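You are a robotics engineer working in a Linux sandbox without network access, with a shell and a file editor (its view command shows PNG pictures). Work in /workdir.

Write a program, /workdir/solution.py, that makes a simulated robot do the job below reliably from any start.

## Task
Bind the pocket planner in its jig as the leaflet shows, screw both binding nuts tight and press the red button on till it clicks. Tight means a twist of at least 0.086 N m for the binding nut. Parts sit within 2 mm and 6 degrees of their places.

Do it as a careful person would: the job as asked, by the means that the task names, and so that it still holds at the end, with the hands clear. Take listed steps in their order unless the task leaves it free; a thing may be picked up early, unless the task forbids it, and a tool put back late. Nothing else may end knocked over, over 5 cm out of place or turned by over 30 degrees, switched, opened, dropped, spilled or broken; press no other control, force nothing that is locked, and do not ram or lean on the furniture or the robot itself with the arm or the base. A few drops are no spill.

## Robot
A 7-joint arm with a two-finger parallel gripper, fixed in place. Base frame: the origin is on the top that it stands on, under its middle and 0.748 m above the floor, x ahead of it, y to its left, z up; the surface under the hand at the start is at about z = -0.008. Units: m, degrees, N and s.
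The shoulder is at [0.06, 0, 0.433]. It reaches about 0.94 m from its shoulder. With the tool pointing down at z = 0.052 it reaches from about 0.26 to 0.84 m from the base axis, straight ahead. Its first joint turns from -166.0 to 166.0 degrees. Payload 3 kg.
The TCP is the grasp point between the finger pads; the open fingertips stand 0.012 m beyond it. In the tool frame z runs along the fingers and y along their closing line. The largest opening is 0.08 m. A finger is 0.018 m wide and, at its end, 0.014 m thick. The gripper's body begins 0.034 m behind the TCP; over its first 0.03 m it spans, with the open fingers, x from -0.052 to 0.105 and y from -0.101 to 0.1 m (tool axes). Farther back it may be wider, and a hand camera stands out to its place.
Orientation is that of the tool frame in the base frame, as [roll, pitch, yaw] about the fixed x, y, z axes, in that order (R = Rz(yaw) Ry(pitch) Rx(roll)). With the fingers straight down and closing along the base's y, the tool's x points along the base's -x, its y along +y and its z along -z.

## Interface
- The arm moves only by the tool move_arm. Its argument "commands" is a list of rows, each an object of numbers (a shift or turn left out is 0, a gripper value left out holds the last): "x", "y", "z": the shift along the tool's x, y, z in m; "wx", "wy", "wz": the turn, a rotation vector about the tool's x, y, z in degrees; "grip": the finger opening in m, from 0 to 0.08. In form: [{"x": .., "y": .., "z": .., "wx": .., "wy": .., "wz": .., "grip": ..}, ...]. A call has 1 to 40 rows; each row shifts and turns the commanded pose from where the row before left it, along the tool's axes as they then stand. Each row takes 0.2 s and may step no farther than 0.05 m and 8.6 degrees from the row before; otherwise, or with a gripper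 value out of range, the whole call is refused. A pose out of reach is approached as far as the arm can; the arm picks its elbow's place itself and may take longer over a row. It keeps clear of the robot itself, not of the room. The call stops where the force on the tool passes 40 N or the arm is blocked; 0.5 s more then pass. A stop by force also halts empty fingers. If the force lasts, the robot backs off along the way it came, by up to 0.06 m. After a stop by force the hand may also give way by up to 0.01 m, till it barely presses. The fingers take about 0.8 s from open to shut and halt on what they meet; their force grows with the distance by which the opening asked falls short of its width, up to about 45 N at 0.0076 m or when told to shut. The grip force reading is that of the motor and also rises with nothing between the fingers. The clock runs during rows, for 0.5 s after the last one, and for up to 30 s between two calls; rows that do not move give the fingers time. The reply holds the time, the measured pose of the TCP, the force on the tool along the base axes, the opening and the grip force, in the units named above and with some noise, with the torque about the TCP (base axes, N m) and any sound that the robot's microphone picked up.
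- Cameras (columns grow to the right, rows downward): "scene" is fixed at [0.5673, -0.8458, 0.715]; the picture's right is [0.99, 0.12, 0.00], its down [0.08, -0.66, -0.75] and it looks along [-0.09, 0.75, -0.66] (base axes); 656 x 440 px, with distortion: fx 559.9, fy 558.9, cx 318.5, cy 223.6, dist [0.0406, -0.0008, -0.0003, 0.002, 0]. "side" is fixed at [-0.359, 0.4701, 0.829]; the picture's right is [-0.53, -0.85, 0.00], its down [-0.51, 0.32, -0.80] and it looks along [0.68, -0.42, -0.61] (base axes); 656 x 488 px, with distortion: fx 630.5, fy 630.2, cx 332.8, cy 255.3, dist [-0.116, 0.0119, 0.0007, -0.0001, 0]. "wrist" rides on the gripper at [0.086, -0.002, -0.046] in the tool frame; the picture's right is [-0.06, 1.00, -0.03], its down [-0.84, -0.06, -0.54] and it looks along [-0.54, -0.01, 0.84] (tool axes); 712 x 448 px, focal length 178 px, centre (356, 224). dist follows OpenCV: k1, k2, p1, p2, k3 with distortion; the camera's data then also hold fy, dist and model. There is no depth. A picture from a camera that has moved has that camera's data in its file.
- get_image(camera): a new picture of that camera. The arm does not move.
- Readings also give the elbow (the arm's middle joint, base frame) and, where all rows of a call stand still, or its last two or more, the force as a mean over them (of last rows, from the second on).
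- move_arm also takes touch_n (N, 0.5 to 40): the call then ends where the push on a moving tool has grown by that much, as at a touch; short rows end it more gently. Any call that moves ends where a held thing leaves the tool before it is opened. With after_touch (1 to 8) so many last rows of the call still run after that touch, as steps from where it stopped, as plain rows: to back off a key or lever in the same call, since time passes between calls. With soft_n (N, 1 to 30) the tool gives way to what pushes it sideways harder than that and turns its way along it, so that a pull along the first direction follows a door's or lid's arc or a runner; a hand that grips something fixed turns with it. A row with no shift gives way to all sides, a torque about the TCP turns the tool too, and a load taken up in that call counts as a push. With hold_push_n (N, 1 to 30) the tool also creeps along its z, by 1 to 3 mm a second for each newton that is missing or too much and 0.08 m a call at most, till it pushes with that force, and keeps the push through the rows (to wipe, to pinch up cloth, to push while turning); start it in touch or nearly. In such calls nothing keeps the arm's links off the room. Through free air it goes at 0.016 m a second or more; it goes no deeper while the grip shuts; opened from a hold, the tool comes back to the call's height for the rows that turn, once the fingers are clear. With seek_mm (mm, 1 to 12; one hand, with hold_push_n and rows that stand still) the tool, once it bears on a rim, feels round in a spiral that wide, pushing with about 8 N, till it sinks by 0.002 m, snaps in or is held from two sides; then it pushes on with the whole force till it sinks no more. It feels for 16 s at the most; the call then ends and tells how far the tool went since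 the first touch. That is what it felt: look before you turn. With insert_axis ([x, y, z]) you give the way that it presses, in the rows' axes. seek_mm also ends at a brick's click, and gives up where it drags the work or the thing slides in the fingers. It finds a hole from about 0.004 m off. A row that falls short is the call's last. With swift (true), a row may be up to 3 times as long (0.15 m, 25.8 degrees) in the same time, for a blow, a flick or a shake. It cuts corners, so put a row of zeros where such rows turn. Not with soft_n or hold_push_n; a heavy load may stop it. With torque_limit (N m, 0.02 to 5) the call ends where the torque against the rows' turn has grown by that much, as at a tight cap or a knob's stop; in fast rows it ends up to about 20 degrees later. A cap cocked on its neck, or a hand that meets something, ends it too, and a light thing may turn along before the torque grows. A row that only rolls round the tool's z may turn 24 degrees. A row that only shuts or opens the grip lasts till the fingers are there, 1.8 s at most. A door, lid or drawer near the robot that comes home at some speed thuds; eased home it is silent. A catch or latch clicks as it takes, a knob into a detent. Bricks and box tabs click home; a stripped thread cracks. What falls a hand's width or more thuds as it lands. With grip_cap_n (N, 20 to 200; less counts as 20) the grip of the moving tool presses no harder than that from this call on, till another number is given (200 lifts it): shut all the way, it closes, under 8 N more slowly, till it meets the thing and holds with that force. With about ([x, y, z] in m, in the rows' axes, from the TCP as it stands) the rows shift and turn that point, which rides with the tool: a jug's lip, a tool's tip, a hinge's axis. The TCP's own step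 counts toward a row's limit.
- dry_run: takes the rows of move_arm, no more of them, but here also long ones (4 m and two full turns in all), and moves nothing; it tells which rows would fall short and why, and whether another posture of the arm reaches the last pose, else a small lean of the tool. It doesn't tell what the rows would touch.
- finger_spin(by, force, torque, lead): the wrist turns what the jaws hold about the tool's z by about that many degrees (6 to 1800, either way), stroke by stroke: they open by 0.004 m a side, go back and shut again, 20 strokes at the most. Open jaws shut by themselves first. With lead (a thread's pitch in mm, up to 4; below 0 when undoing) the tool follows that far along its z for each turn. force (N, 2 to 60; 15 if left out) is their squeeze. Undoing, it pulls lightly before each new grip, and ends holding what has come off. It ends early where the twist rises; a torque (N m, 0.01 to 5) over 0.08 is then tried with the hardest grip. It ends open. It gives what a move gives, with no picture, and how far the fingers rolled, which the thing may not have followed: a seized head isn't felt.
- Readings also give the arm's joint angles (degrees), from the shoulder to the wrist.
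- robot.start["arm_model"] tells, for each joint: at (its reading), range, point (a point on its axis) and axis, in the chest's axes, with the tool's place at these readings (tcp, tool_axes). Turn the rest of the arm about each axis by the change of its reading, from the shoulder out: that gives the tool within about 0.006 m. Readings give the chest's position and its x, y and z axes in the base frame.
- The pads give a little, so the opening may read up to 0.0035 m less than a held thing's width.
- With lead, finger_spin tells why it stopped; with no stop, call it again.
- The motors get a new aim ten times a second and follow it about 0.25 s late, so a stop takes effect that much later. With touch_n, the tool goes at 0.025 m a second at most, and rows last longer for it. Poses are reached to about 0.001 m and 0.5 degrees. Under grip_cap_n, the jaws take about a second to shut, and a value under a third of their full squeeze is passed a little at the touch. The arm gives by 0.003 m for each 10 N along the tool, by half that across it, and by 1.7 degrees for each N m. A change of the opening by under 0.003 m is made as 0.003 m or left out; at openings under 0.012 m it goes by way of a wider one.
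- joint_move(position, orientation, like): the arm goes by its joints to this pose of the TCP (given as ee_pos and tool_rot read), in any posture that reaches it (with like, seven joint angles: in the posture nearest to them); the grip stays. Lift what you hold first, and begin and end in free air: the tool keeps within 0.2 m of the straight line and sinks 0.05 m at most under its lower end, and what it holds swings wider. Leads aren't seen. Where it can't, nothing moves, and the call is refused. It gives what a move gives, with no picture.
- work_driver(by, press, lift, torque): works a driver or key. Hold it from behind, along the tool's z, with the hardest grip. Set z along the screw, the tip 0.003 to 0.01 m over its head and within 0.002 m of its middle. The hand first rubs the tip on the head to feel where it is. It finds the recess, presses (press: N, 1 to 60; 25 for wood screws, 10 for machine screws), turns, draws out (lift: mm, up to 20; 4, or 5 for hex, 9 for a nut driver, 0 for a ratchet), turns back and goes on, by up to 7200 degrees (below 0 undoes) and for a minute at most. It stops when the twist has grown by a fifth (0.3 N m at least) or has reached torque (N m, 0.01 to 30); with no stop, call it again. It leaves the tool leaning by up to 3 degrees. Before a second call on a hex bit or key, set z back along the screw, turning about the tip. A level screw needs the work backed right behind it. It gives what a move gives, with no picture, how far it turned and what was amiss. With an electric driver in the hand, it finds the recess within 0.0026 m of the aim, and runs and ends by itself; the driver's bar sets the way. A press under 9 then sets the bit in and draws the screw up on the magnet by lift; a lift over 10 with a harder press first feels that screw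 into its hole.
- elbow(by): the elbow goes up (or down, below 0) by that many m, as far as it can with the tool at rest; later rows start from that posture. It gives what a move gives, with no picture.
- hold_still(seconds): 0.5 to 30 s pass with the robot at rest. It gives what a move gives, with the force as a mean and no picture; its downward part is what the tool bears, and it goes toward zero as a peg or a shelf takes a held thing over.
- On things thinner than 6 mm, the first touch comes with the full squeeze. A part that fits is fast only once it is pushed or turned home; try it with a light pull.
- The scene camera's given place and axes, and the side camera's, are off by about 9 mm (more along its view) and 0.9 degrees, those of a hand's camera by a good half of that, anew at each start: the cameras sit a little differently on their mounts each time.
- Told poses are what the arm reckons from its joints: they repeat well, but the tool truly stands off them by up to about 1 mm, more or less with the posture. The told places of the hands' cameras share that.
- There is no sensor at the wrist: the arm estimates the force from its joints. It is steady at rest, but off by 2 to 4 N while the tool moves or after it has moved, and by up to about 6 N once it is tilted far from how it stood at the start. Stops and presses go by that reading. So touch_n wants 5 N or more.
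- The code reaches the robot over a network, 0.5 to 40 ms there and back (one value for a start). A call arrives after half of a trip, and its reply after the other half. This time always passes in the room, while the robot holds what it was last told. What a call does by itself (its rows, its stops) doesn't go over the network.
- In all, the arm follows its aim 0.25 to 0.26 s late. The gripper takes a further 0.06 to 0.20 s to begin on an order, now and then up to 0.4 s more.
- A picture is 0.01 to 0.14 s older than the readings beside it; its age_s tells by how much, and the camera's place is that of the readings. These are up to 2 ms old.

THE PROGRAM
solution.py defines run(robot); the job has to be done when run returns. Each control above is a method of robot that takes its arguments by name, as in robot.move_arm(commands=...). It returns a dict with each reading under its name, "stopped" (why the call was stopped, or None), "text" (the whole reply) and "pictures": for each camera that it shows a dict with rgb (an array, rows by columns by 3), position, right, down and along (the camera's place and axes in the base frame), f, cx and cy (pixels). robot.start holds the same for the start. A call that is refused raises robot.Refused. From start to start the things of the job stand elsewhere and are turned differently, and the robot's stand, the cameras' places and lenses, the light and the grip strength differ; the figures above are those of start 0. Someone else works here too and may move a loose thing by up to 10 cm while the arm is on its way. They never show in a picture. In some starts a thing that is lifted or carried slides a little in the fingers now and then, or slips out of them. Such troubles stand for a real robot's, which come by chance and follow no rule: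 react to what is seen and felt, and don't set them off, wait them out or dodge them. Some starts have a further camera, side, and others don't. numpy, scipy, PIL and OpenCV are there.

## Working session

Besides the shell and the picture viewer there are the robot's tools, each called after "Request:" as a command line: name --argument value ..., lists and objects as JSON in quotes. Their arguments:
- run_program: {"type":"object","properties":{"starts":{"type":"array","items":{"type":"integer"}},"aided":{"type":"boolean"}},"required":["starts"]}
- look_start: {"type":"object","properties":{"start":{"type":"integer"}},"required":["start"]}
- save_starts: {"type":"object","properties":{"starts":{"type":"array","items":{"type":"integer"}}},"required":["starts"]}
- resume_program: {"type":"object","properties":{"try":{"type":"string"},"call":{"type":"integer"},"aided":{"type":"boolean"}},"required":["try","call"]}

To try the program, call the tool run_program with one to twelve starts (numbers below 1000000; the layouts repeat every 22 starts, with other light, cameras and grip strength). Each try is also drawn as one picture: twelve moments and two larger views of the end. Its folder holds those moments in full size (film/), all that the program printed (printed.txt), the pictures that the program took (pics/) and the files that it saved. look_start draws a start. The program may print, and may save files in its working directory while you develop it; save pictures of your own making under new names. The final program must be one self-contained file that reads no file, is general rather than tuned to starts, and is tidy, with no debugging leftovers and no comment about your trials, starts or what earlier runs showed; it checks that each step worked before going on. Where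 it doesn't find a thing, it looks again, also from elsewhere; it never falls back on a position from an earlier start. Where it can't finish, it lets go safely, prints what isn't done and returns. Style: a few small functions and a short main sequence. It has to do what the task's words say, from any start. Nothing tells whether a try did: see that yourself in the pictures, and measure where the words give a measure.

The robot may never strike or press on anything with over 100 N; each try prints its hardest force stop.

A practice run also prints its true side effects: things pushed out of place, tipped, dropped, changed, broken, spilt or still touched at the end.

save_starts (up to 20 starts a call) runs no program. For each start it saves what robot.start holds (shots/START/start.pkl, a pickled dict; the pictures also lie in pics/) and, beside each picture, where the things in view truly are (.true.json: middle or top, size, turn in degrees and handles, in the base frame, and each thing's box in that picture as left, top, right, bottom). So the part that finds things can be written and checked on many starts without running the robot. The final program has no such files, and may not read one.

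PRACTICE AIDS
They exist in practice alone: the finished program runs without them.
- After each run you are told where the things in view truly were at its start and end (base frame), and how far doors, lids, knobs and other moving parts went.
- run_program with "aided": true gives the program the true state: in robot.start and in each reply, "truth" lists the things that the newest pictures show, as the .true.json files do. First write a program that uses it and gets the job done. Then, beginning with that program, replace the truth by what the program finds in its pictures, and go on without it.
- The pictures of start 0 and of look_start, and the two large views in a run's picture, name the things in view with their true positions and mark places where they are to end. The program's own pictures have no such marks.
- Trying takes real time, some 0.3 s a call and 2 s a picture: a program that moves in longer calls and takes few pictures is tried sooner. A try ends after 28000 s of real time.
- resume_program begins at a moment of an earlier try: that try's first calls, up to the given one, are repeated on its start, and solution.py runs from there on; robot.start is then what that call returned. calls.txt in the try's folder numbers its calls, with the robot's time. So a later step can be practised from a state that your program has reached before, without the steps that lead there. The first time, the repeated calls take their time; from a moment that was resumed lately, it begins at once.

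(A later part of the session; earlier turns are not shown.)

```bash
cd /workdir && cat src/30_vision* src/40_arm*
```

```text
# ---------------------------------------------------------------- seeing

class Calibration:
    """How the hand camera truly sits, and how many metres a model's millimetre is."""

    def __init__(self):
        self.mount, self.mm = np.eye(4), 0.001


class View:
    """A picture and its camera; `blocks` are corner sets of what hides the scene in it."""

    def __init__(self, picture, calibration, blocks=()):
        self.rgb, self.focal, self.calibration = picture["rgb"], picture["f"], calibration
        self.centre = np.array([picture["cx"], picture["cy"]]) - 0.5
        self.told = shift(*picture["position"])
        axes = np.c_[picture["right"], picture["down"], picture["along"]]
        self.told[:3, :3] = Rotation.from_matrix(axes).as_matrix()
        self.light = cv2.GaussianBlur((self.rgb.astype(np.float32) / 255) ** 2.2, (0, 0), 0.6)
        self.hidden = np.pad(np.zeros_like(self.rgb[3:-3, 3:-3, 0]), 3, constant_values=1)
        for corners in blocks:
            self.paint(self.hidden, corners, 5)

    @property
    def pose(self):
        return self.told @ self.calibration.mount

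    def pixels(self, points):
        local = apply(inv(self.pose), points)
        return local[..., :2] / np.maximum(local[..., 2:], 0.005) * self.focal + self.centre

    def rays(self, pixels):
        return unit(at_height((pixels - self.centre) / self.focal, 1)) @ self.pose[:3, :3].T

    def paint(self, mask, points, rim):
        hull = cv2.convexHull(np.round(self.pixels(points)).astype(np.int32))
        cv2.fillConvexPoly(mask, hull, 1)
        cv2.polylines(mask, [hull], True, 1, rim)

    def silhouette(self, things, rim):
        """A mask of some things, each a model and its pose."""
        mask = np.zeros_like(self.hidden)
        for model, pose in things:
            for prism in model:
                self.paint(mask, apply(pose, prism_corners(prism) * self.calibration.mm), rim)
        return mask

    def without(self, things, rim=3):
        view = copy(self)
        view.hidden = self.hidden | self.silhouette(things, rim)
        return view


def sample(image, pixels, how=cv2.INTER_CUBIC):
    grid = pixels.astype(np.float32).reshape(len(pixels), -1, 2)
    values = cv2.remap(image, grid, None, how, borderMode=cv2.BORDER_REPLICATE)
    return values.reshape(pixels.shape[:-1] + image.shape[2:])


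def prism_edges(view, prism, frame):
    """Rows of point, direction and doubt (pixels) along the edges that face the camera."""
    eye = apply(inv(frame), place(view.pose))
    corners, height = prism.outline, prism.top - prism.bottom
    sides = np.roll(corners, -1, 0) - corners
    faces = ((eye[:2] - corners) * sides[:, ::-1]) @ [1, -1] > 0
    counts = np.maximum(norm(sides, axis=1) // 2.5, 1).astype(int)
    side = np.repeat(np.arange(len(sides)), counts)
    spots = corners[side] + sides[side] * np.concatenate([(np.arange(n) + 0.5) / n for n in counts])[:, None]
    top, bottom = at_height(spots, prism.top), at_height(spots, prism.bottom)
    along = at_height(unit(sides[side]), 0)
    wall = abs(unit(np.cross(top - eye, along))[:, 2]) * height * view.focal / norm(top - eye, axis=1)
    wall *= faces[side]
    if not prism.solid:
        exits = spots + (eye[:2] - spots) * height / eye[2] - corners.mean(0)
        wall *= norm(exits, axis=1) < norm(spots - corners.mean(0), axis=1)
    wide, sharp = wall > 3, np.zeros(len(wall))
    rows = [np.c_[top, along, sharp][wide | (wall == 0) & (faces[side] | (eye[2] > prism.top))], np.c_[bottom, along, sharp][wide],
            np.c_[(top + bottom) / 2, along, wall / 2][~wide & (wall > 0)]]
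    for i in np.nonzero(faces != np.roll(faces, 1))[0] if wall.max() > 6 and prism.solid else ():
        rows += [[[*corners[i], z, 0, 0, 1, 0]] for z in np.arange(prism.bottom + 2, prism.top - 1, 2)]
    return np.vstack(rows)


def model_edges(view, model, pose):
    """The unhidden edge points of a model: places, directions, doubts and prism numbers."""
    if (inv(pose) @ view.pose)[2, 3] < 0:
        pose = pose @ turn(x=180)
        model = [prism._replace(bottom=-prism.top, top=-prism.bottom) for prism in reversed(model)]
    frame = pose @ scaled(view.calibration.mm)
    hidden, rows = view.hidden.copy(), []
    for number, prism in reversed(list(enumerate(model))):
        edges = prism_edges(view, prism, frame)
        if len(edges):
            edges = edges[sample(hidden, view.pixels(apply(frame, edges[:, :3])), cv2.INTER_NEAREST) == 0]
        rows.append(at_height(edges, number))
        if prism.solid:
            view.paint(hidden, apply(frame, prism_corners(prism)), 3)
    rows = np.vstack(rows)
    return apply(frame, rows[:, :3]), rows[:, 3:6] @ pose[:3, :3].T, rows[:, 6], rows[:, 7]


def prism_corners(prism):
    return np.vstack([at_height(prism.outline, z) for z in (prism.bottom, prism.top)])


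def find_edges(view, points, directions, reach):
    """Seek each edge across its direction: unit normals, offsets (NaN for none) and contrasts."""
    pixels = view.pixels(points)
    along = unit(view.pixels(points + 1e-4 * directions) - pixels)
    across, steps = along[:, ::-1] * [-1, 1], np.arange(-reach - 1, reach + 1.1, 0.5)
    line = pixels[:, None] + across[:, None] * steps[:, None]
    before, middle, after = (sample(view.light, line + k * along[:, None]) for k in (-1, 0, 1))
    profile = np.maximum(before + middle + after, 0) / 3
    slope = profile[:, 2:] - profile[:, :-2]
    rise, level = norm(slope, axis=2), profile[:, 2:-2].mean(2) + 0.004
    left, peak, right = rise[:, :-2], rise[:, 1:-1], rise[:, 2:]
    strength = peak / level ** 0.55
    good = (peak >= left) & (peak > right) & (strength > 0.03) & (peak > norm(after - before, axis=2)[:, 2:-2])
    merit = good * np.sqrt(strength) * np.exp(-0.5 * (steps[2:-2] / reach) ** 2)
    best = np.arange(len(points)), merit.argmax(1)
    offsets = steps[2:-2] + 0.25 * (left - right) / np.minimum(left - 2 * peak + right, -1e-9)
    contrast = np.tanh(2 * slope[:, 1:-1].mean(2) / level)
    return across, np.where(good[best], offsets[best], np.nan), contrast[best]


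def edge_equations(view, model, pose, reach):
    """Rows of: slopes by pose (6), camera mount (6), scale and glare; offset, doubt, prism."""
    points, directions, doubts, numbers = model_edges(view, model, pose)
    if not len(points):
        return np.zeros((0, 17))
    across, offsets, contrast = find_edges(view, points, directions, reach)
    local, arms = apply(inv(view.pose), points), points - place(pose)
    pull = np.c_[across, -(across * local[:, :2]).sum(1) / local[:, 2]] * view.focal / local[:, 2:]
    world = pull @ view.pose[:3, :3].T
    return np.c_[world, np.radians(np.cross(arms, world)), -pull, np.radians(np.cross(pull, local)),
                 (arms * world).sum(1), -contrast, offsets + 0.1 * contrast, doubts, numbers]


Fit = namedtuple("Fit", "pose body detail whole")


def fit(views, model, pose, rise=0.01, tilt=0.0, grow=0.0, reach=6, calibrate=False):
    """Fit a model to the views. `rise`, `tilt` and `grow` say how unsure its height, level and size are.

    The result tells which share of the edges was found: of its body, of its details and of the whole.
    """
    calibration = views[0].calibration
    freedom = np.r_[0.02, 0.02, rise, tilt, tilt, 20, np.repeat([0.005, 1], 3) * calibrate, grow, 0.1]
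    total = np.zeros(14)
    for span in np.round(2 * np.geomspace(reach, 1.5, 6)) / 2:
        rows = np.vstack([edge_equations(view, model, pose, span) for view in views])
        found = rows[np.isfinite(rows[:, 14])]
        slopes, offsets, step = found[:, :14] * freedom, found[:, 14], np.zeros(14)
        for spread in np.geomspace(span, span / 5, 5):
            weighted = slopes.T / (spread ** 2 + found[:, 15] ** 2 + (offsets - slopes @ step) ** 2) / 4
            step = np.linalg.solve(weighted @ slopes + np.eye(14), weighted @ offsets - total)
        total[:13] += step[:13]
        step = step * freedom
        pose = shift(*place(pose) + step[:3]) @ turn(*step[3:6]) @ shift(*-place(pose)) @ pose
        if calibrate:
            calibration.mount = calibration.mount @ shift(*step[6:9]) @ turn(*step[9:12])
            calibration.mm *= 1 + step[12]
        else:
            pose = pose @ scaled(1 + step[12])
    hits = abs(rows[:, 14] - rows[:, 13] * step[13]) < 0.65 + rows[:, 15] + 0.0002 * norm(rows[:, :3], axis=1)
    body = rows[:, 16] == 0
    return Fit(pose, *(hits[some].sum() / max(some.sum(), 20) for some in (body, ~body, body | ~body)))


def edge_field(view, plane, steps):
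    """The edges on a grid in a plane, as complex numbers with doubled angles."""
    points = apply(plane, np.stack([*np.meshgrid(steps, steps), np.zeros((len(steps),) * 2)], -1))
    pixels = view.pixels(points)
    shade = cv2.GaussianBlur(np.log(sample(view.light, pixels, cv2.INTER_LINEAR) + 0.01), (0, 0), 1)
    slope = cv2.Sobel(shade, -1, 1, 0) + 1j * cv2.Sobel(shade, -1, 0, 1)
    slope = (slope - 0.6 * slope.mean(2, keepdims=True)) ** 2
    return slope.sum(2) / (abs(slope).sum(2) + 0.05) * (sample(view.hidden, pixels, cv2.INTER_NEAREST) == 0)


def search(view, model, plane, radius, count):
    """The poses on a plane, within `radius` of its origin, at which the model's outline matches best."""
    mm, body = view.calibration.mm, model[0]
    size = norm(body.outline, axis=1).max()
    half = int(np.clip(size / 1.6, 10, 50))
    pitch = size * mm / half
    steps = np.arange(-radius - size * mm, radius + size * mm, pitch)
    field = edge_field(view, plane @ shift(z=body.top * mm), steps)
    field = np.dstack([field.real, field.imag]).astype(np.float32)
    outline = body.outline @ [1, 1j] * mm / pitch
    sides = np.roll(outline, -1) - outline
    spots = outline + sides * np.linspace(0.05, 0.95, 24)[:, None]
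    yaws, scores = np.arange(0, 180 if len(outline) == 4 else 1, 3), []
    for spin in np.exp(1j * np.radians(yaws)):
        kernel, cells = np.zeros((2 * half + 1,) * 2, complex), np.round(spots * spin) + half * (1 + 1j)
        np.add.at(kernel, (cells.imag.astype(int), cells.real.astype(int)), -(sides * spin / abs(sides)) ** 2)
        kernel = np.dstack([kernel.real, kernel.imag]).astype(np.float32) / spots.size
        scores.append(cv2.matchTemplate(field, kernel, cv2.TM_CCORR))
    best, which = np.max(scores, 0), np.argmax(scores, 0)
    peaks = np.argwhere((best == cv2.dilate(best, np.ones((7, 7)))) & (best > 0.25))
    peaks = sorted(map(tuple, peaks), key=lambda peak: -best[peak])[:count]
    return [plane @ shift(steps[j + half], steps[i + half]) @ turn(z=yaws[which[i, j]]) for i, j in peaks]


def quality(found):
    return found.body + found.detail


def tints_at(view, points):
    """The tint at each point, NaN where it is hidden."""
    pixels = view.pixels(points)
    shade = np.log(sample(view.light, pixels, cv2.INTER_LINEAR) + 0.01)
    tints = np.stack([shade[..., 0] - shade[..., 1], shade[..., 2] - shade[..., 1], shade.max(-1) / 4], -1)
    return np.where(sample(view.hidden, pixels, cv2.INTER_NEAREST)[..., None], np.nan, tints)


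def sheet_tint(view, pose):
    """The tint of a sheet's face, and how patchy the face is."""
    face = at_height(list(product(range(-12, 21, 4), range(-42, 43, 6))), 2) * view.calibration.mm
    tints = tints_at(view, apply(pose, face))
    tints = tints[np.isfinite(tints[:, 0])]
    if len(tints) < len(face) / 2:
        return np.zeros(3), np.inf
    tint = np.median(tints, 0)
    return tint, np.percentile(norm((tints - tint)[:, :2], axis=1), 70) / (1 + norm(tint[:2]))


def see_tab(view, pose):
    """Where along its end a divider has its tab."""
    across = np.arange(-28, 29)
    tints = tints_at(view, apply(pose, np.c_[across, 0 * across - 54, 0 * across] * view.calibration.mm))
    unlike = np.nan_to_num(norm(tints - sheet_tint(view, pose)[0], axis=1), nan=1)
    return int(across[5 + np.convolve(unlike, np.ones(11), "valid").argmin()])


def see_sheets(views, plane, radius):
    """Fits and tints of the sheets in some distant views, each sheet once."""
    seen, kept = [], []
    for view in views:
        for guess in search(view, PAGE, plane, radius, 24):
            found = max((fit([view], DIVIDER, pose, tilt=4, reach=3) for pose in both_ways([guess])), key=quality)
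            seen.append((found, *sheet_tint(view, found.pose)))
    for found, tint, patchy in sorted(seen, key=lambda entry: -quality(entry[0]) - entry[0].body):
        if found.body > 0.7 and patchy < 0.2 and all(apart(found.pose, f.pose) > 0.03 for f, _ in kept):
            kept.append((found, tint))
    return kept


def distinctness(views, model, pose):
    """How well colour alone tells the model's silhouette from what is round it, from 0 to 1."""
    scores = []
    for view in views:
        mask = view.silhouette([(model, pose)], 1)
        near = np.nonzero(cv2.dilate(mask, np.ones((7, 7))) > view.hidden)
        if not 30 < mask[near].sum() < len(near[0]) - 30:
            return 0
        shade = np.log(view.light[near] + 0.003)
        shade -= shade.mean(0)
        scores.append((shade @ np.linalg.lstsq(shade, mask[near], rcond=None)[0]).std() / mask[near].std())
    return np.mean(scores)


def on_rim(views, model, spot):
    """The pose near the spot in which a round model, lying on its rim, stands out best."""
    def pose(x):
        return shift(*spot + 0.003 * x[:3]) @ turn(z=30 * x[3]) @ turn(x=90) @ shift(z=-0.006)

    starts = [np.eye(5, 4) + [0, 0, 0, yaw] for yaw in range(0, 12, 2)]
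    ends = [minimize(lambda x: -distinctness(views, model, pose(x)), start[0], method="Nelder-Mead",
                     options={"initial_simplex": start, "maxfev": 80}) for start in starts]
    return pose(min(ends, key=lambda end: end.fun).x)


def see_fittings(views, planes, radius):
    """Colours and poses of the nuts and buttons in two views, be they upright, upside down or on their rims."""
    seen, tried, kept = [], [], []
    for view, plane in product(views, planes):
        for guess, flip in product(search(view, [rod((0, 0), 8.2, 0, 3)], plane, radius, 5), (0, 1)):
            red = tints_at(view, apply(guess, [(0.005, 0, 0.003), (-0.005, 0, 0.003)]))[:, 0].mean() > 1.2
            part = BUTTON if red else NUT
            found = fit(views, part.model, guess @ turn(x=180 * flip) @ shift(z=-0.007), reach=4)
            seen.append((found.whole + 0.08 * flip, distinctness(views, part.model, found.pose), part, found.pose))
    for edges, distinct, part, pose in sorted(seen, key=lambda entry: -entry[0] - 2 * entry[1]):
        if distinct > 0.6 and all(apart(pose, other) > 0.014 for other in tried):
            tried.append(pose)
            lying = on_rim(views, part.model, middle(pose)) if edges < 0.7 else pose
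            say('    fitting', part.colour, place(pose) * 1e3, slant(pose), edges, distinct, distinctness(views, part.model, lying), bearing(lying[:3, 2]))
            if distinctness(views, part.model, lying) > max(distinct + 0.03, 0.8):
                kept.append((part.colour, lying))
            elif edges + distinct > 1.4:
                kept.append((part.colour, pose))
    return kept


def stereo_points(first, second):
    """Where the features that two views share are."""
    sift = cv2.SIFT_create(contrastThreshold=0.02)
    (spots, looks), (twins, twin_looks) = (sift.detectAndCompute(v.rgb, 1 - v.hidden) for v in (first, second))
    pairs = [a for a, b in cv2.BFMatcher().knnMatch(looks, twin_looks, k=2) if a.distance < 0.8 * b.distance]
    rays = first.rays(np.array([spots[pair.queryIdx].pt for pair in pairs]))
    others = second.rays(np.array([twins[pair.trainIdx].pt for pair in pairs]))
    base, normals = place(second.pose) - place(first.pose), np.cross(rays, others)
    depths = (np.cross(base, others) * normals).sum(1) / (normals ** 2).sum(1)
    return (place(first.pose) + rays * depths[:, None])[(abs(unit(normals) @ base) < 0.003) & (depths > 0.1)]


def leaning_plane(points, desk):
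    """The leaning plane that holds the most points: origin on the desk, y up it, z out of its face."""
    a, b, c = points[np.random.default_rng(0).integers(len(points), size=(3, 1000))]
    normals = unit(np.cross(b - a, c - a))
    near = (abs(((points[:, None] - a) * normals).sum(2)) < 0.004) & (abs(abs(normals[:, 2]) - 0.5) < 0.3)
    face = points[near[:, near.sum(0).argmax()]]
    if len(face) < 20:
        return None
    normal = np.linalg.svd(face - face.mean(0))[2][2]
    normal *= np.sign(normal[2])
    pose = shift(*face.mean(0)) @ turn(z=bearing(normal) + 90) @ turn(x=np.degrees(np.arccos(normal[2])))
    return pose @ shift(y=(desk - pose[2, 3]) / pose[2, 1])


def read_dividers(views, leaflet):
    """The colours that steps 4, 6, 8, 10 and 12 add after the cover of step 2, or None if they can't be read."""
    steps = np.array([(0, 0.248), (0.142, 0.248), (-0.142, 0.159), (0, 0.159), (0.142, 0.159), (-0.142, 0.248)])
    patches = (steps[:, None] + list(product((-0.005, 0, 0.005), repeat=2))).reshape(-1, 2)
    paper = apply(leaflet, at_height(list(product(np.arange(-0.1, 0.1, 0.01), np.arange(0.1, 0.28, 0.01))), 0))
    whites = [np.nanmedian(tints_at(view, paper), 0) for view in views]
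    inks, readings = np.exp(1j * np.radians(list(INKS.values()))), {}
    for size, y in product(np.arange(0.8, 1.21, 0.025), np.arange(-0.012, 0.013, 0.004)):
        points = apply(leaflet, [at_height(patches * size + (x, y), 0) for x in np.arange(-0.2, 0.25, 0.004)])
        hues = np.nan_to_num([tints_at(view, points) - white for view, white in zip(views, whites)]) @ [1, 1j, 0]
        costs = abs((hues / np.maximum(abs(hues), 0.8)).reshape(len(views), -1, 6, 9, 1) - inks).mean(3)
        for cost in costs.min(0):
            order = tuple(linear_sum_assignment(cost[:5, :5])[1])
            readings[order] = min(readings.get(order, 1), cost[range(6), [*order, 5]].mean())
    order = min(readings, key=readings.get)
    best, second = sorted([*readings.values(), 1])[:2]
    say('read', round(best, 2), round(second, 2), np.array(order))
    return [DIVIDERS[index] for index in order] if best < min(0.4, second - 0.1) else None


# ---------------------------------------------------------------- moving

SHOULDER = np.array([0.06, 0, 0.433])
STAND_MIDDLE, STAND_HALF = (0, 0.042, 0), (0.137, 0.16, 0.087)
DOWN = turn(x=180)
FINGERTIP = 0.012
PALM = np.array(list(product((-0.025, 0.02), (-0.1, 0, 0.1), (-0.034, -0.064))))
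BODY = np.array([*PALM, *product((-0.052, 0.105), (-0.025, 0.025), (-0.034, -0.064)),
                 *product((-0.05, 0.05), (-0.05, 0.05), (-0.15, -0.27))])


def hand_at(position, yaw, lean=0.0):
    """The tool pointing down with its camera toward `yaw`; a positive lean raises the camera."""
    return shift(*position) @ turn(z=yaw) @ DOWN @ turn(y=lean)


def azimuth(pose):
    return bearing(place(pose) - SHOULDER)


def distance(pose):
    return apart(pose, shift(*SHOULDER))


def polar(angle, radius, z):
    return np.array([SHOULDER[0] + radius * np.cos(np.radians(angle)), radius * np.sin(np.radians(angle)), z])


def within(pose, near, far):
    """The pose moved toward or away from the robot until its distance is in this range."""
    spot = polar(azimuth(pose), np.clip(distance(pose), near, far), pose[2, 3])
    return shift(*spot - place(pose)) @ pose


def handy(hand):
    """Whether the hand is off the robot's stand, with the arm neither overstretched nor so folded that its wrist flips."""
    x, y, z = apply(inv(hand), SHOULDER)
    out, down = np.hypot(x, y) - 0.088, -z - 0.207
    on_stand = (abs(apply(hand, BODY) - STAND_MIDDLE) < STAND_HALF).all(1).any()
    return 0.238 < np.hypot(out, down) < 0.718 and out > 0.76 * down and not on_stand


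def strain(hand):
    """By how many centimetres the wrist is nearer to the robot or farther from it than is comfortable."""
    return max(round(100 * abs(distance(hand @ shift(z=-0.2)) - 0.52)) - 22, 0)


def fingers(opening):
    """The corners of both fingers in the tool's frame."""
    section = [(0, FINGERTIP), (0.014, FINGERTIP), (0, -0.04), (0.028, -0.04)]
    return np.array([[(x, side * (opening / 2 + y), z) for x in (-0.009, 0.009) for y, z in section]
                     for side in (1, -1)])


@cache
def underside(opening, rim):
    """Points under the palm, the camera and the fingers, each made wider by the rim."""
    boxes = [(-0.025, 0.02, 0, 0.1, -0.027), (-0.052, 0.105, 0, 0.025, -0.027)]
    boxes += [(-0.009, 0.009, opening / 2, opening / 2 + 0.0165 - 0.27 * z, z) for z in FINGERTIP - 0.008 * np.arange(5)]
    return np.array([(x, side * y, z) for x0, x1, y0, y1, z in boxes for side in (1, -1)
                     for x in np.linspace(x0 - rim, x1 + rim, int((x1 - x0) / 0.004) + 3)
                     for y in np.linspace(y0 - rim, y1 + rim, int((y1 - y0) / 0.004) + 3)])


class Arm:
    """The robot's controls, worked by poses in the base frame."""

    def __init__(self, robot):
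        self.robot, self.reply, self.calibration = robot, robot.start, Calibration()
        self.aim, self.clicks = self.pose, 0

    @property
    def pose(self):
        angles = Rotation.from_euler("xyz", self.reply["tool_rot"], degrees=True)
        return shift(*self.reply["ee_pos"]) @ turn(*angles.as_rotvec(degrees=True))

    @property
    def twisted(self):
        """Whether the forearm has rolled so far that the arm may lurch."""
        return abs(self.reply["joint angles"][4]) > 60

    def path(self, goals, step=0.04, twist=8):
        """Poses along straight lines through the goals, turning the way that the wrist has room."""
        path, wrist = [self.aim], self.reply["joint angles"][6]
        for goal in goals:
            start = path[-1]
            spin = (heading(goal) - heading(start) + 180) % 360 - 180
            wrist += azimuth(goal) - azimuth(start)
            if not -225 < wrist - spin < 135:
                spin += 360 * np.sign(wrist - spin)
            wrist -= spin
            way, rest = place(goal) - place(start), rotvec(inv(turn(z=spin) @ start) @ goal)
            count = int(max(norm(way) / step, (abs(spin) + norm(rest)) / twist) + 0.999)
            path += [shift(*t * way) @ spun(start, t * spin) @ turn(*t * rest) for t in np.arange(1, count + 1) / count]
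        return path

    def rows(self, goals, step, twist):
        path = self.path(goals, step, twist)
        steps = [inv(a) @ b for a, b in zip(path, path[1:])]
        return [dict(zip(("x", "y", "z", "wx", "wy", "wz"), map(float, [*place(s), *rotvec(s)]))) for s in steps]

    def send(self, rows, **options):
        self.reply = self.robot.move_arm(commands=rows, **options)
        self.clicks += any(sound in str(self.reply.get("heard")) for sound in ("click", "snap"))
        if self.reply["stopped"]:
            self.aim = self.pose
            if "left the tool" in self.reply["stopped"]:
                raise Trouble("it slipped out of the fingers")
        return not self.reply["stopped"]

    def try_move(self, *goals, step=0.04, twist=8, rest=0, **options):
        """Go through the goals; false if something stopped the tool on its way."""
        rows = self.rows(goals, step, twist) + [{"x": 0}] * rest
        if not all(self.send(rows[first:first + 40], **options) for first in range(0, len(rows), 40)):
            return False
        self.aim = goals[-1]
        return True

    def move(self, *goals, **options):
        """Go through the goals in free air and come to rest."""
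        arrived = self.try_move(*goals, rest=2, **options)
        miss = inv(self.aim) @ self.pose
        if not arrived or norm(place(miss)) > 0.006 or norm(rotvec(miss)) > 4:
            self.aim = self.pose
            raise Trouble(self.reply["stopped"] or "the arm fell short")

    def descend(self, *goals, legs=1):
        """Go through the goals, slowly and with an eye on the force on the last legs."""
        self.move(*goals[:-legs])
        if norm(self.aim - goals[-1]) > 1e-6:
            self.move(*goals[-legs:], step=0.005, touch_n=12)

    def pose_joints(self, goal, posture):
        """Go to the goal by the joints; false if there is no way."""
        angles = Rotation.from_matrix(goal[:3, :3]).as_euler("xyz", degrees=True).tolist()
        try:
            self.reply = self.robot.joint_move(position=place(goal).tolist(), orientation=angles, like=posture.tolist())
        except self.robot.Refused:
            say('Refused swing', self.reply["joint angles"])
            return False
        self.aim = self.pose if self.reply["stopped"] else goal
        if self.reply["stopped"]:
            raise Trouble(self.reply["stopped"])
        return True

    def swing(self, goal):
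        """Go to the goal with the elbow up and the hand turned as far as the wrist allows, by stages if need be."""
        wrist = (azimuth(goal) - heading(goal) + 405) % 360 - 225
        posture = np.array([azimuth(goal), 20, 0, 130, 0, 40, np.clip(wrist, -195, 105)])
        for _ in range(3):
            if self.pose_joints(spun(goal, wrist - posture[6]), posture):
                return
            self.pose_joints(self.aim, np.r_[azimuth(self.aim), posture[1:]] / 2 + np.array(self.reply["joint angles"]) / 2)
            say('staged', self.reply["joint angles"])
        self.move(goal)

    def feel(self, goal, force=5):
        """Creep toward the goal; false if the tool met something first."""
        return self.try_move(goal, step=0.0012, rest=1, touch_n=force)

    def reaches(self, *goals):
        return "fall short" not in self.robot.dry_run(commands=self.rows(goals, 0.2, 30))["text"]

    def settle(self, goal):
        """Come down onto the goal from just above it until friction in the joints leaves little error."""
        lead = np.zeros(3)
        for _ in range(5):
            aim = shift(*lead[:2]) @ spun(goal, lead[2])
            self.move(raised(aim, 0.008), aim)
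            error = np.r_[(place(self.pose) - place(goal))[:2], rotvec(self.pose @ inv(goal))[2]]
            say('      settle', error * [1e3, 1e3, 1])
            if norm(error[:2]) < 0.00035 and abs(error[2]) < 0.3:
                return
            lead -= 0.6 * error

    def stir(self, centre, radius=0.0024):
        """Circle round `centre` in a shrinking spiral."""
        radii = np.linspace(radius, radius / 4, 18)
        self.try_move(centre, *[shift(r * np.cos(k), r * np.sin(k)) @ centre for k, r in enumerate(radii)], centre)

    def grip(self, opening, force=20):
        self.send([{"grip": float(np.clip(opening, 0, 0.08))}], grip_cap_n=force)
        return self.reply["opening"]

    def spin(self, angle, torque):
        """Screw a nut on by this angle at the most; true if it resisted with the torque."""
        self.reply = self.robot.finger_spin(by=angle, force=15, torque=torque, lead=0.8)
        self.aim = self.pose
        say('    spin', self.reply.get("fingers rolled"), self.reply["opening"], self.reply["joint angles"], self.reply["text"][-60:].replace("\n", " "))
        return "torque asked for" in str(self.reply["stopped"])

    def holds(self):
        """Whether the fingers squeeze something, once everything has come to rest."""
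        self.reply = self.robot.hold_still(seconds=1.5)
        return self.reply["opening"] > 0.0015 and self.reply["gripper_force"] > 8

    def look(self):
        """A picture from the hand camera."""
        blocks = [apply(self.pose, block) for block in (*fingers(self.reply["opening"]), PALM[::2])]
        return View(self.robot.get_image(camera="wrist")["pictures"]["wrist"], self.calibration, blocks)
```

```bash
cd /workdir && cat src/45_ground* src/50_place*
```

```text
# ---------------------------------------------------------------- room on the desk

# A sheet is dragged by pressing on a spot and pulling (both in its own millimetres), or swivelled by an angle.
Drag = namedtuple("Drag", "press pull spin", defaults=[0])
PRESSES = list(product((0, -19, 19), (0, -38, 38)))
CELL, CELLS, TIP_RADIUS, DRAG_LAG, SWIVEL_OPENING = 5, 35, 9, 2, 0.07
SLOPES = np.tan(np.radians(np.arange(-45, 46, 3)))
TILTS = np.array(list(product(SLOPES, repeat=2)))


class Ground:
    """The heights of some things on the desk, each a model and its pose."""

    def __init__(self, desk, things, mm):
        self.mm, self.grid = mm, np.full((3000, 3000), desk, np.float32)
        tops = [apply(pose, at_height(prism.outline, prism.top) * mm) for model, pose in things for prism in model]
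        for top in sorted(tops, key=lambda top: top[:, 2].mean()):
            cv2.fillPoly(self.grid, [np.column_stack(self.cells(top)[::-1])], top[:, 2].mean())

    def cells(self, points):
        return tuple(np.round(1000 * points[..., axis] + 1500).astype(np.int32) % len(self.grid) for axis in (0, 1))

    def gaps(self, pose, points):
        """How far some points of a posed thing are above the ground."""
        points = apply(pose, points)
        return points[..., 2] - self.grid[self.cells(points)]

    def lows(self, pose):
        """How low a sheet's middle can lie with each of the TILTS, over each cell of a grid round its pose."""
        x, y = CELL * (np.indices((2 * CELLS + 1,) * 2) - CELLS)
        lows = -self.gaps(levelled(pose), np.dstack([x, y, 0 * x]) * self.mm) / self.mm
        tilt = inv(levelled(pose)) @ pose
        under = (abs(x) < 28 * tilt[0, 0]) & (abs(y) < 50 * tilt[1, 1])
        lows[under] = np.minimum(lows, -(x * tilt[0, 2] + y * tilt[1, 2]) / tilt[2, 2])[under]
        lows = np.pad(lows[1:-1, 1:-1], 1, constant_values=999).astype(np.float32)
        for half, axis in (49.7, -1), (27.75, -2):
            lows = np.array([np.max([np.roll(lows, -k, axis) - float(slope) * k * CELL for k in range(-n, n + 1)], 0)
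                             for slope, n in zip(SLOPES, (half / np.hypot(1, SLOPES) / CELL).astype(int))])
        return lows.reshape(-1, *x.shape)

    def drags(self, pose, possible):
        """Steady poses to which a sheet can be dragged, the easiest first, each with the first drag of the way."""
        lows = self.lows(pose)
        efforts, rests = dict(drag_efforts(lows)), np.degrees(np.arctan(TILTS[lows.argmin(0)]))
        queue, reached = [(0, CELLS, CELLS, ())], np.full(lows.shape[1:], np.inf)
        while queue:
            effort, i, j, first = heappop(queue)
            if effort > reached[i, j]:
                continue
            if first and norm(rests[i, j]) < 20 and abs(rests[i - 1:i + 2, j - 1:j + 2] - rests[i, j]).max() < 4:
                spot = np.array([CELL * (i - CELLS), CELL * (j - CELLS), lows[:, i, j].min()]) * self.mm
                yield levelled(pose) @ shift(*spot) @ turn(rests[i, j, 1], -rests[i, j, 0]), first
            for (press, (di, dj)), costs in efforts.items():
                total = effort + 6
                for n in range(1, 9):
                    total += costs[i + (n - 1) * di, j + (n - 1) * dj]
                    drag = first or Drag(press, (n * di * CELL, n * dj * CELL))
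                    if total == np.inf:
                        break
                    if n > 1 and total < reached[i + n * di, j + n * dj] and (first or possible(drag)):
                        reached[i + n * di, j + n * dj] = total
                        heappush(queue, (total, i + n * di, j + n * dj, drag))

    def swivels(self, pose, possible):
        """Poses to which a level sheet can be swivelled, each with its drag."""
        rim = at_height(list(product(range(-27, 28, 6), range(-49, 50, 7))), 0) * self.mm
        for spin in (20, -20, 35, -35, 50, -50) if slant(pose) < 3 else ():
            gap = min(self.gaps(spun(pose, part * spin), rim).min() for part in (0.25, 0.5, 0.75, 1))
            if gap > -0.003 and possible(Drag((0, 0), (0, 0), spin)):
                yield spun(pose, 0.8 * spin), Drag((0, 0), (0, 0), spin)


def drag_efforts(lows):
    """For each press and direction, the effort of a step from each cell; endless where the sheet would catch or rear up."""
    (i, j), sines = np.indices(lows.shape[1:]), TILTS / np.hypot(1, TILTS)
    for press in PRESSES:
        pressed = lows + (sines @ press + TIP_RADIUS * norm(sines, axis=1))[:, None, None]
        tilt, height = pressed.argmin(0), pressed.min(0)
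        steep = norm(TILTS[tilt], axis=2)
        for way in set(product((-1, 0, 1), repeat=2)) - {(0, 0)}:
            ahead = (i + way[0]) % len(i), (j + way[1]) % len(j)
            uphill = np.maximum(TILTS[tilt] @ way, 0)
            catches = lows[(tilt, *ahead)] - lows[tilt, i, j] > CELL * uphill + 2
            catches |= (steep[ahead] > 0.6) & (uphill > 0.2)
            risk = 6 * cv2.blur(catches.astype(float), (3, 3)) + 3 * steep + 40 * uphill + norm(press) / 150
            yield (press, way), np.where(catches, np.inf, norm(way) + risk + np.maximum(height - height[ahead] - 3, 0))


def in_vain(drag, start, pose):
    """Whether a drag has left a sheet near its start and far short of its aim."""
    moved = inv(levelled(start)) @ pose
    done, aim = np.r_[1000 * place(moved)[:2], heading(moved)], np.r_[drag.pull, drag.spin]
    return norm(done) < 30 and abs(slant(start) - slant(pose)) < 8 and done @ aim < 0.55 * aim @ aim


# ---------------------------------------------------------------- the workplace

OVERVIEW_HEIGHT, SWING_HEIGHT = 0.42, 0.18


def backed(hand, rise):
    """The hand drawn up, and outward too if it is by the robot's stand."""
    return raised(within(hand, min(distance(hand) + 0.8 * rise, 0.35), 1), rise)


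def aloft(pose):
    """The nearest place at which the hand can turn freely."""
    return raised(within(pose, 0.38, 1), max(SWING_HEIGHT - pose[2, 3], 0))


class Workplace:
    """Where the jig, the leaflet and the loose sheets are, and safe ways between them."""

    def __init__(self, arm):
        self.arm, self.jig, self.leaflet, self.ground = arm, None, None, None
        self.tints, self.loose, self.trays = {}, [], []
        self.seat, self.stack, self.fitted = np.eye(4), 0, []

    @property
    def mm(self):
        return self.arm.calibration.mm

    @property
    def desk(self):
        return self.jig[2, 3] - 28 * self.mm

    def stack_pose(self, height, spot=(0, 0)):
        return self.jig @ self.seat @ shift(*np.r_[spot, height] * self.mm)

    def height_of(self, pose):
        return (pose[2, 3] - self.jig[2, 3]) / self.mm

    def from_above(self, target, back, swing=0.0):
        """A picture from high up, `back` metres nearer to the robot than the target."""
        angle, radius = azimuth(target) + swing, max(distance(target), 0.47) - back
        self.visit(hand_at(polar(angle, radius, OVERVIEW_HEIGHT), angle + 180, 10))
        return self.arm.look()

    def overview(self, swing=0.0):
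        return [self.from_above(self.jig, back, swing) for back in (0, 0.12, 0.2)]

    def find_work(self):
        """The middle of the sheets that the cameras show at the start."""
        views = [View(picture, Calibration()) for picture in self.arm.robot.start["pictures"].values()]
        sheets = [found for found, _ in see_sheets(views, shift(0.35, 0, 0.01), 0.7) if found.body > 0.85]
        say('work', len(sheets))
        return shift(*np.median([place(found.pose) for found in sheets], 0)) if sheets else self.arm.pose

    def find_jig(self, work):
        for back, swing in (0.1, 0), (0.2, 0), (0.1, 12), (0.1, -12):
            view = self.from_above(work, back, swing)
            guesses = search(view, JIG, level_at(work, 0.02), 0.4, 8)
            found = max((fit([view], JIG, guess, rise=0.03, reach=3) for guess in guesses), key=quality, default=None)
            if found and found.body > 0.8 and found.detail > 0.5:
                return found.pose
        raise Trouble("the jig is not to be seen")

    def see_jig(self, view, rise=0.0):
        """Bring the jig's pose up to date from a view; false if the view doesn't show it."""
        def fitted(guess):
            stack = [slab(29, 59, 0, self.stack)] if self.stack else []
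            return fit([view.without([(stack, guess)])], JIG, guess, rise=rise, reach=8)

        found = fitted(self.jig)
        if found.body < 0.85:
            guesses = search(view, JIG, self.jig, 0.13, 6)
            found = max([found, *map(fitted, guesses)], key=quality)
        say('    jig', err(found.pose, self.jig)[[0, 1, 2, 5]], found.body, found.detail)
        if found.body < 0.65:
            return False
        self.jig = facing(found.pose, self.jig)
        return True

    def touch(self, spot, yaw, doubt=0.03, rubs=0):
        """Press lightly on a spot with the shut fingers, rubbing it if asked; gives its height."""
        arm, below = self.arm, hand_at(spot + [0, 0, FINGERTIP - doubt], yaw)
        arm.grip(0)
        arm.descend(raised(below, 2 * doubt + 0.03), raised(below, 2 * doubt))
        arm.feel(below)
        for _ in range(rubs):
            arm.stir(raised(below, arm.pose[2, 3] - below[2, 3] - 0.001), 0.006)
            arm.try_move(raised(arm.aim, 0.004))
            arm.feel(below)
        height = arm.pose[2, 3] - FINGERTIP
        arm.move(raised(arm.aim, 0.06))
        return height

    def calibrate(self):
        """Measure the camera's mount and the parts' scale on the jig; gives the views if they agree."""
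        arm, yaw = self.arm, azimuth(self.jig) + 180
        self.visit(hand_at(place(self.jig) + [0, 0, 0.22], yaw, 20))
        views = [arm.look()]
        if not self.see_jig(views[0], rise=0.03):
            return None
        eye = place(views[0].pose)
        scale = (eye[2] - self.touch(place(self.jig), yaw, 0.06)) / (eye[2] - self.jig[2, 3])
        arm.grip(0.08)
        self.jig[:3, 3] = eye + (place(self.jig) - eye) * scale
        arm.calibration.mm *= scale
        for height, spin in (0.13, 0), (0.06, 0), (0.1, -60), (0.1, 40), (0.1, 130):
            arm.move(hand_at(place(self.jig) + [0, 0, height], yaw + spin))
            views.append(arm.look())
            for reach in 16, 5:
                self.jig = levelled(fit(views, JIG, self.jig, rise=0, tilt=0.1, grow=0.05, reach=reach, calibrate=True).pose)
        checks = [fit([view], JIG, self.jig, rise=0, reach=3) for view in views]
        say('cal', self.mm * 1e3, place(self.jig) * 1e3, place(arm.calibration.mount) * 1e3, rotvec(arm.calibration.mount), np.array([(c.body, apart(c.pose, self.jig) * 1e3) for c in checks]).T.ravel())
        return views if all(check.body > 0.65 and apart(check.pose, self.jig) < 0.0015 for check in checks) else None

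    def survey(self):
        """Find the jig and the leaflet; gives the order of the dividers that the leaflet shows."""
        work = self.find_work()
        for _ in range(4):
            self.arm.calibration = Calibration()
            self.jig = work = self.find_jig(work)
            if close_views := self.calibrate():
                break
        else:
            raise Trouble("the jig could not be measured")
        views = []
        for swing in 0, 10, -10, 5:
            views += self.overview(swing)
            points = np.vstack([stereo_points(*pair) for pair in zip(views[-3:], views[-2:])])
            points = points[(points[:, 2] > self.desk + 0.05) & (norm(points - place(self.jig), axis=1) < 0.5)]
            self.leaflet = leaning_plane(points, self.desk) if len(points) else None
            say('leaflet', len(points), self.leaflet is not None and (heading(self.leaflet), 90 - slant(self.leaflet), apply(inv(levelled(self.leaflet)), place(self.jig))))
            order = self.leaflet is not None and read_dividers(views, self.leaflet)
            if order and self.take_stock(views):
                self.jig = facing(self.jig, self.leaflet)
                self.find_trays(close_views + views)
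                return order
        raise Trouble("the leaflet and the sheets could not be made out")

    def sheets_in(self, views):
        seen = see_sheets(views, level_at(self.jig, self.desk + 0.016), 0.5)
        return [(found, tint) for found, tint in seen if (inv(self.leaflet) @ found.pose)[2, 3] > 0]

    def take_stock(self, views):
        """Tell the twelve sheets apart and learn how their colours look here; false if some are missing."""
        seen = self.sheets_in(views)
        colours = ["cover"] * 2 + ["page"] * 5 + DIVIDERS
        if len(seen) < len(colours):
            return False
        costs = np.array([[norm(tint - TINTS[colour]) ** 2 - quality(found) - found.body for found, tint in seen]
                          for colour in colours])
        chosen = [(colour, *seen[index]) for colour, index in zip(colours, linear_sum_assignment(costs)[1])]
        say('stock', len(seen), [(c, int(f.body * 100), int(f.detail * 100), round(float(norm(t - TINTS[c])), 2)) for c, f, t in chosen], [(int(f.body * 100), int(f.detail * 100)) for f, t in seen if not any(f is c[1] for c in chosen)])
        if any(found.detail < 0.55 - 0.06 * len(views) for _, found, _ in chosen[2:]):
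            return False
        self.loose = sorted(((colour, found.pose) for colour, found, _ in chosen),
                            key=lambda entry: apart(entry[1], self.jig) + (distance(entry[1]) < 0.3))
        self.tints = {colour: np.mean([tint for c, _, tint in chosen if c == colour], 0) for colour in TINTS}
        return True

    def on_riser(self, pose):
        return slant(pose) < 6 and abs(pose[2, 3] - self.desk - 0.019) < 0.008

    def things(self):
        """Models and poses of the jig, the planner and the loose parts."""
        planner = [slab(27.75, 53.7, 0, self.stack, (0, -4)), *posts(0)] if self.stack else []
        planner += [rod(spot, 8.3, self.stack, self.stack + 11) for spot in self.fitted]
        sheets = [([slab(27.75, 49.7, 0, 7)], pose) for colour, pose in self.loose if colour in TINTS and self.on_riser(pose)]
        fittings = [([rod((0, 0), 8.5, -6, 6)], shift(*middle(pose))) for colour, pose in self.loose if colour not in TINTS]
        return [(JIG + planner, self.jig)] + sheets + fittings

    def tops(self):
        """The middles of the two large trays and of the jig, on their upper faces."""
        return [raised(levelled(pose), 8 * self.mm) for _, pose in self.trays[:2]] + [self.stack_pose(self.stack)]

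    def free_risers(self):
        """The tops of the three handiest risers that no sheet lies on."""
        tops = [levelled(pose @ shift(*np.r_[riser, 16] * self.mm)) for _, pose in self.trays[:2] for riser in RISERS]
        tops = [top for top in tops if all(apart(top, pose) > 0.05 for _, pose in self.things())]
        return sorted(tops, key=lambda top: abs(distance(top) - 0.5))[:3]

    def find_trays(self, views):
        """Lay a tray under the sheets on either side of the jig, and seek the small tray."""
        plane = level_at(self.jig, self.desk) @ turn(z=heading(self.leaflet))
        spots = apply(inv(plane), [place(pose) for _, pose in self.loose])
        sizes = [scaled(size) for size in np.arange(0.85, 1.2, 0.03)]
        big = [[plane @ match(np.array(RISERS) * self.mm, half) @ size for size in sizes[4:8]]
               for half in np.split(spots[spots[:, 0].argsort()], 2)]
        small = [facing(guess, plane) for size in sizes for guess in search(views[-2], SMALL_TRAY, plane @ size, 0.25, 3)]
        for model, guesses in zip((TRAY, TRAY, SMALL_TRAY), (*big, small)):
            views = [view.without(self.things() + self.trays) for view in views]
            found = max((fit(views, model, guess, rise=0, grow=0.02, reach=4) for guess in guesses), key=quality)
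            say('    tray', err(found.pose, guesses[0])[[0, 1, 5]], found.pose[2, 2], found.body, found.detail)
            self.trays.append((model, found.pose))

    def move_tray(self, index, change):
        """Note that a tray has moved, and what lies on it."""
        model, before = self.trays[index]
        self.trays[index] = model, change @ before
        self.loose = [(colour, change @ pose if model is TRAY and apart(pose, before) < 0.14 else pose)
                      for colour, pose in self.loose]

    def note_slide(self, side, top):
        """Note that one of the `tops` has been slid to a new place, and look where it truly is."""
        change = shift(*(place(top) - place(self.tops()[side]))[:2])
        if side < 2:
            self.move_tray(side, change)
            self.see_ground(self.two_views(top))
        else:
            self.jig = change @ self.jig
            self.see_jig(self.view_of(self.jig, heading(self.jig) - 90))
            self.map_ground()

    def see_ground(self, views):
        """Bring the trays and sheets near the hand up to date, and map the ground."""
        bare = [view.without(self.things()) for view in views]
        for index, (model, pose) in enumerate(self.trays):
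            if apart(pose, self.arm.pose) < 0.27:
                guesses = [pose] + [facing(guess, pose) for guess in search(bare[0], model, pose, 0.11, 3)]
                found = max((fit(bare, model, guess, rise=0, reach=10) for guess in guesses), key=quality)
                say('    tray', index, err(found.pose, pose)[[0, 1, 5]], found.whole, fit(bare, model, pose, rise=0, reach=1.5).whole)
                if found.whole > max(fit(bare, model, pose, rise=0, reach=1.5).whole + 0.04, 0.5):
                    self.move_tray(index, found.pose @ inv(pose))
        for index, (colour, pose) in enumerate(self.loose):
            if colour in TINTS and apart(pose, self.arm.pose) < 0.18:
                found = fit(views, DIVIDER if colour in DIVIDERS else PAGE, pose, tilt=3, reach=10)
                self.loose[index] = colour, found.pose if found.body > 0.7 and self.on_riser(found.pose) else pose
        self.map_ground()

    def map_ground(self):
        foot = [slab(220, 20, 0, 25, (0, 20))], levelled(self.leaflet)
        self.ground = Ground(self.desk, [foot, *self.trays, *self.things()], self.mm)

    def colours_of(self, tint):
        """The colours that a tint may stand for; an overexposed one tells less."""
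        gaps = {colour: norm((0.65 * known + 0.35 * np.array(TINTS[colour]) - tint) * [1, 0.6, 1])
                for colour, known in self.tints.items()}
        return [colour for colour in gaps if gaps[colour] < min(gaps.values()) + (0.45 if tint[2] > -0.015 else 0.15)]

    def clear(self, hand):
        """Whether the hand's body keeps off the leaflet."""
        corners = apply(inv(self.leaflet) @ hand, BODY)
        return not ((corners[:, 2] < 0.008) & (abs(corners[:, 0]) < 0.27)).any()

    def route(self, start, goal):
        """The way to carry a part: up, across at the least safe height, and down. The hand makes wide turns upright."""
        ends = [raised(pose, 0.012 * (pose[2, 3] < self.desk + 0.08)) for pose in (start, goal)]
        turns = start[:3, 0] @ goal[:3, 0] < 0.6
        for height in self.desk + np.array([0.095, 0.13, 0.17, 0.22]) + 0.08 * turns * norm(goal[:2, 2]):
            way = [backed(pose, max(height - pose[2, 3], 0)) for pose in ends]
            way[1:1] = [within(hand_at(place(pose), heading(pose)) if turns else pose, 0.37, 0.72) for pose in way]
            if all(self.clear(pose) for pose in self.arm.path(way) if pose[2, 3] > height - 0.001):
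                break
        return [ends[0], *way, ends[1], goal]

    def carry(self, goal):
        if not self.arm.twisted:
            self.arm.descend(*self.route(self.arm.aim, goal), legs=2)
        if self.arm.twisted:
            self.visit(goal)

    def approach(self, goal):
        return [aloft(self.arm.aim), aloft(goal), backed(goal, max(0.1 - goal[2, 3], 0)), goal]

    def has_room(self, hand, opening, rim=0.0):
        """Whether the hand keeps off everything, but for what its fingertips may just touch."""
        return handy(hand) and self.clear(hand) and self.ground.gaps(hand, underside(opening, rim)).min() > -0.0045

    def can_reach(self, hand):
        return self.arm.reaches(*self.approach(hand))

    def can_carry(self, hand, goal):
        return self.arm.reaches(*self.approach(hand), *self.route(hand, goal))

    def visit(self, goal):
        """Take the empty hand to the goal, over everything on the desk."""
        start, (up, over, *down) = self.arm.aim, self.approach(goal)
        nearby = start[2, 3] > 0.075 and apart(start, goal) < 0.1 and norm(rotvec(inv(start) @ goal)) < 30
        if not nearby or self.arm.twisted:
            self.arm.try_move(backed(start, max(0.1 - start[2, 3], 0)), up, rest=1)
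            self.arm.swing(over)
        self.arm.descend(*down)

    def strokes(self, face, drag):
        """The first and last poses of the tool with which its fingertips have room for a drag on a face."""
        spot, opening = apply(face, np.r_[drag.press, 0] * self.mm), SWIVEL_OPENING * bool(drag.spin)
        pull = shift(*levelled(face)[:2, :2] @ (drag.pull + DRAG_LAG * unit(drag.pull)) * self.mm)
        stances = product((0, -10, 15, -20, 30), (0, 180) if drag.spin else range(-90, 270, 30))
        hands = [hand_at(spot, heading(face) + yaw, lean) @ shift(0.009 * np.sign(lean), 0, -FINGERTIP) for lean, yaw in stances]
        for hand in sorted(hands, key=strain):
            if self.has_room(hand, opening) and self.has_room(raised(pull @ spun(hand, drag.spin), 0.012), opening):
                yield hand, pull @ spun(hand, drag.spin)

    def drag(self, face, drag, force=5):
        """Press the fingertips on a thing's face and draw it along; false if the arm can't."""
        arm = self.arm
        for hand, end in self.strokes(face, drag):
            if arm.reaches(*self.approach(raised(hand, -0.006)), raised(end, -0.006)):
                say('    stroke', 180 - slant(hand), heading(hand) - heading(face))
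                self.visit(backed(hand, 0.05))
                arm.grip(SWIVEL_OPENING * bool(drag.spin))
                if arm.try_move(raised(hand, 0.008 + slant(face) / 2500), step=0.005, rest=2, touch_n=9):
                    arm.feel(raised(hand, -0.04), 5 + slant(face) / 8)
                    arm.try_move(end @ inv(hand) @ arm.aim, step=0.0015, twist=2, rest=2, hold_push_n=force)
                arm.aim = arm.pose
                arm.try_move(raised(arm.aim, 0.015), backed(arm.aim, 0.05))
                return True
        return False

    def view_of(self, target, yaw=None, height=0.1):
        """A picture from close above the target, with the camera toward `yaw` or else toward the robot."""
        lean = np.interp(distance(target), (0.25, 0.35, 0.7, 0.8), (25, 12, 12, -10)) if yaw is None else 12
        hand = hand_at(place(target), azimuth(target) + 180 if yaw is None else yaw) @ shift(-0.045)
        hand = raised(within(hand, 0.32 if yaw is None else 0.38, 0.72), height) @ turn(y=lean)
        while not self.clear(hand):
            hand = shift(*0.01 * self.leaflet[:3, 2]) @ hand
        self.visit(hand)
        return self.arm.look()

    def two_views(self, spot):
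        """Pictures from either side of a spot."""
        across = shift(*place(within(spot, 0.22, 0.8))) @ turn(z=azimuth(spot))
        height = self.desk + (0.15 if apart(spot, self.jig) < 0.1 else 0.1) - spot[2, 3]
        return [self.view_of(across @ shift(y=y), height=height) for y in (-0.04, 0.04)]
```

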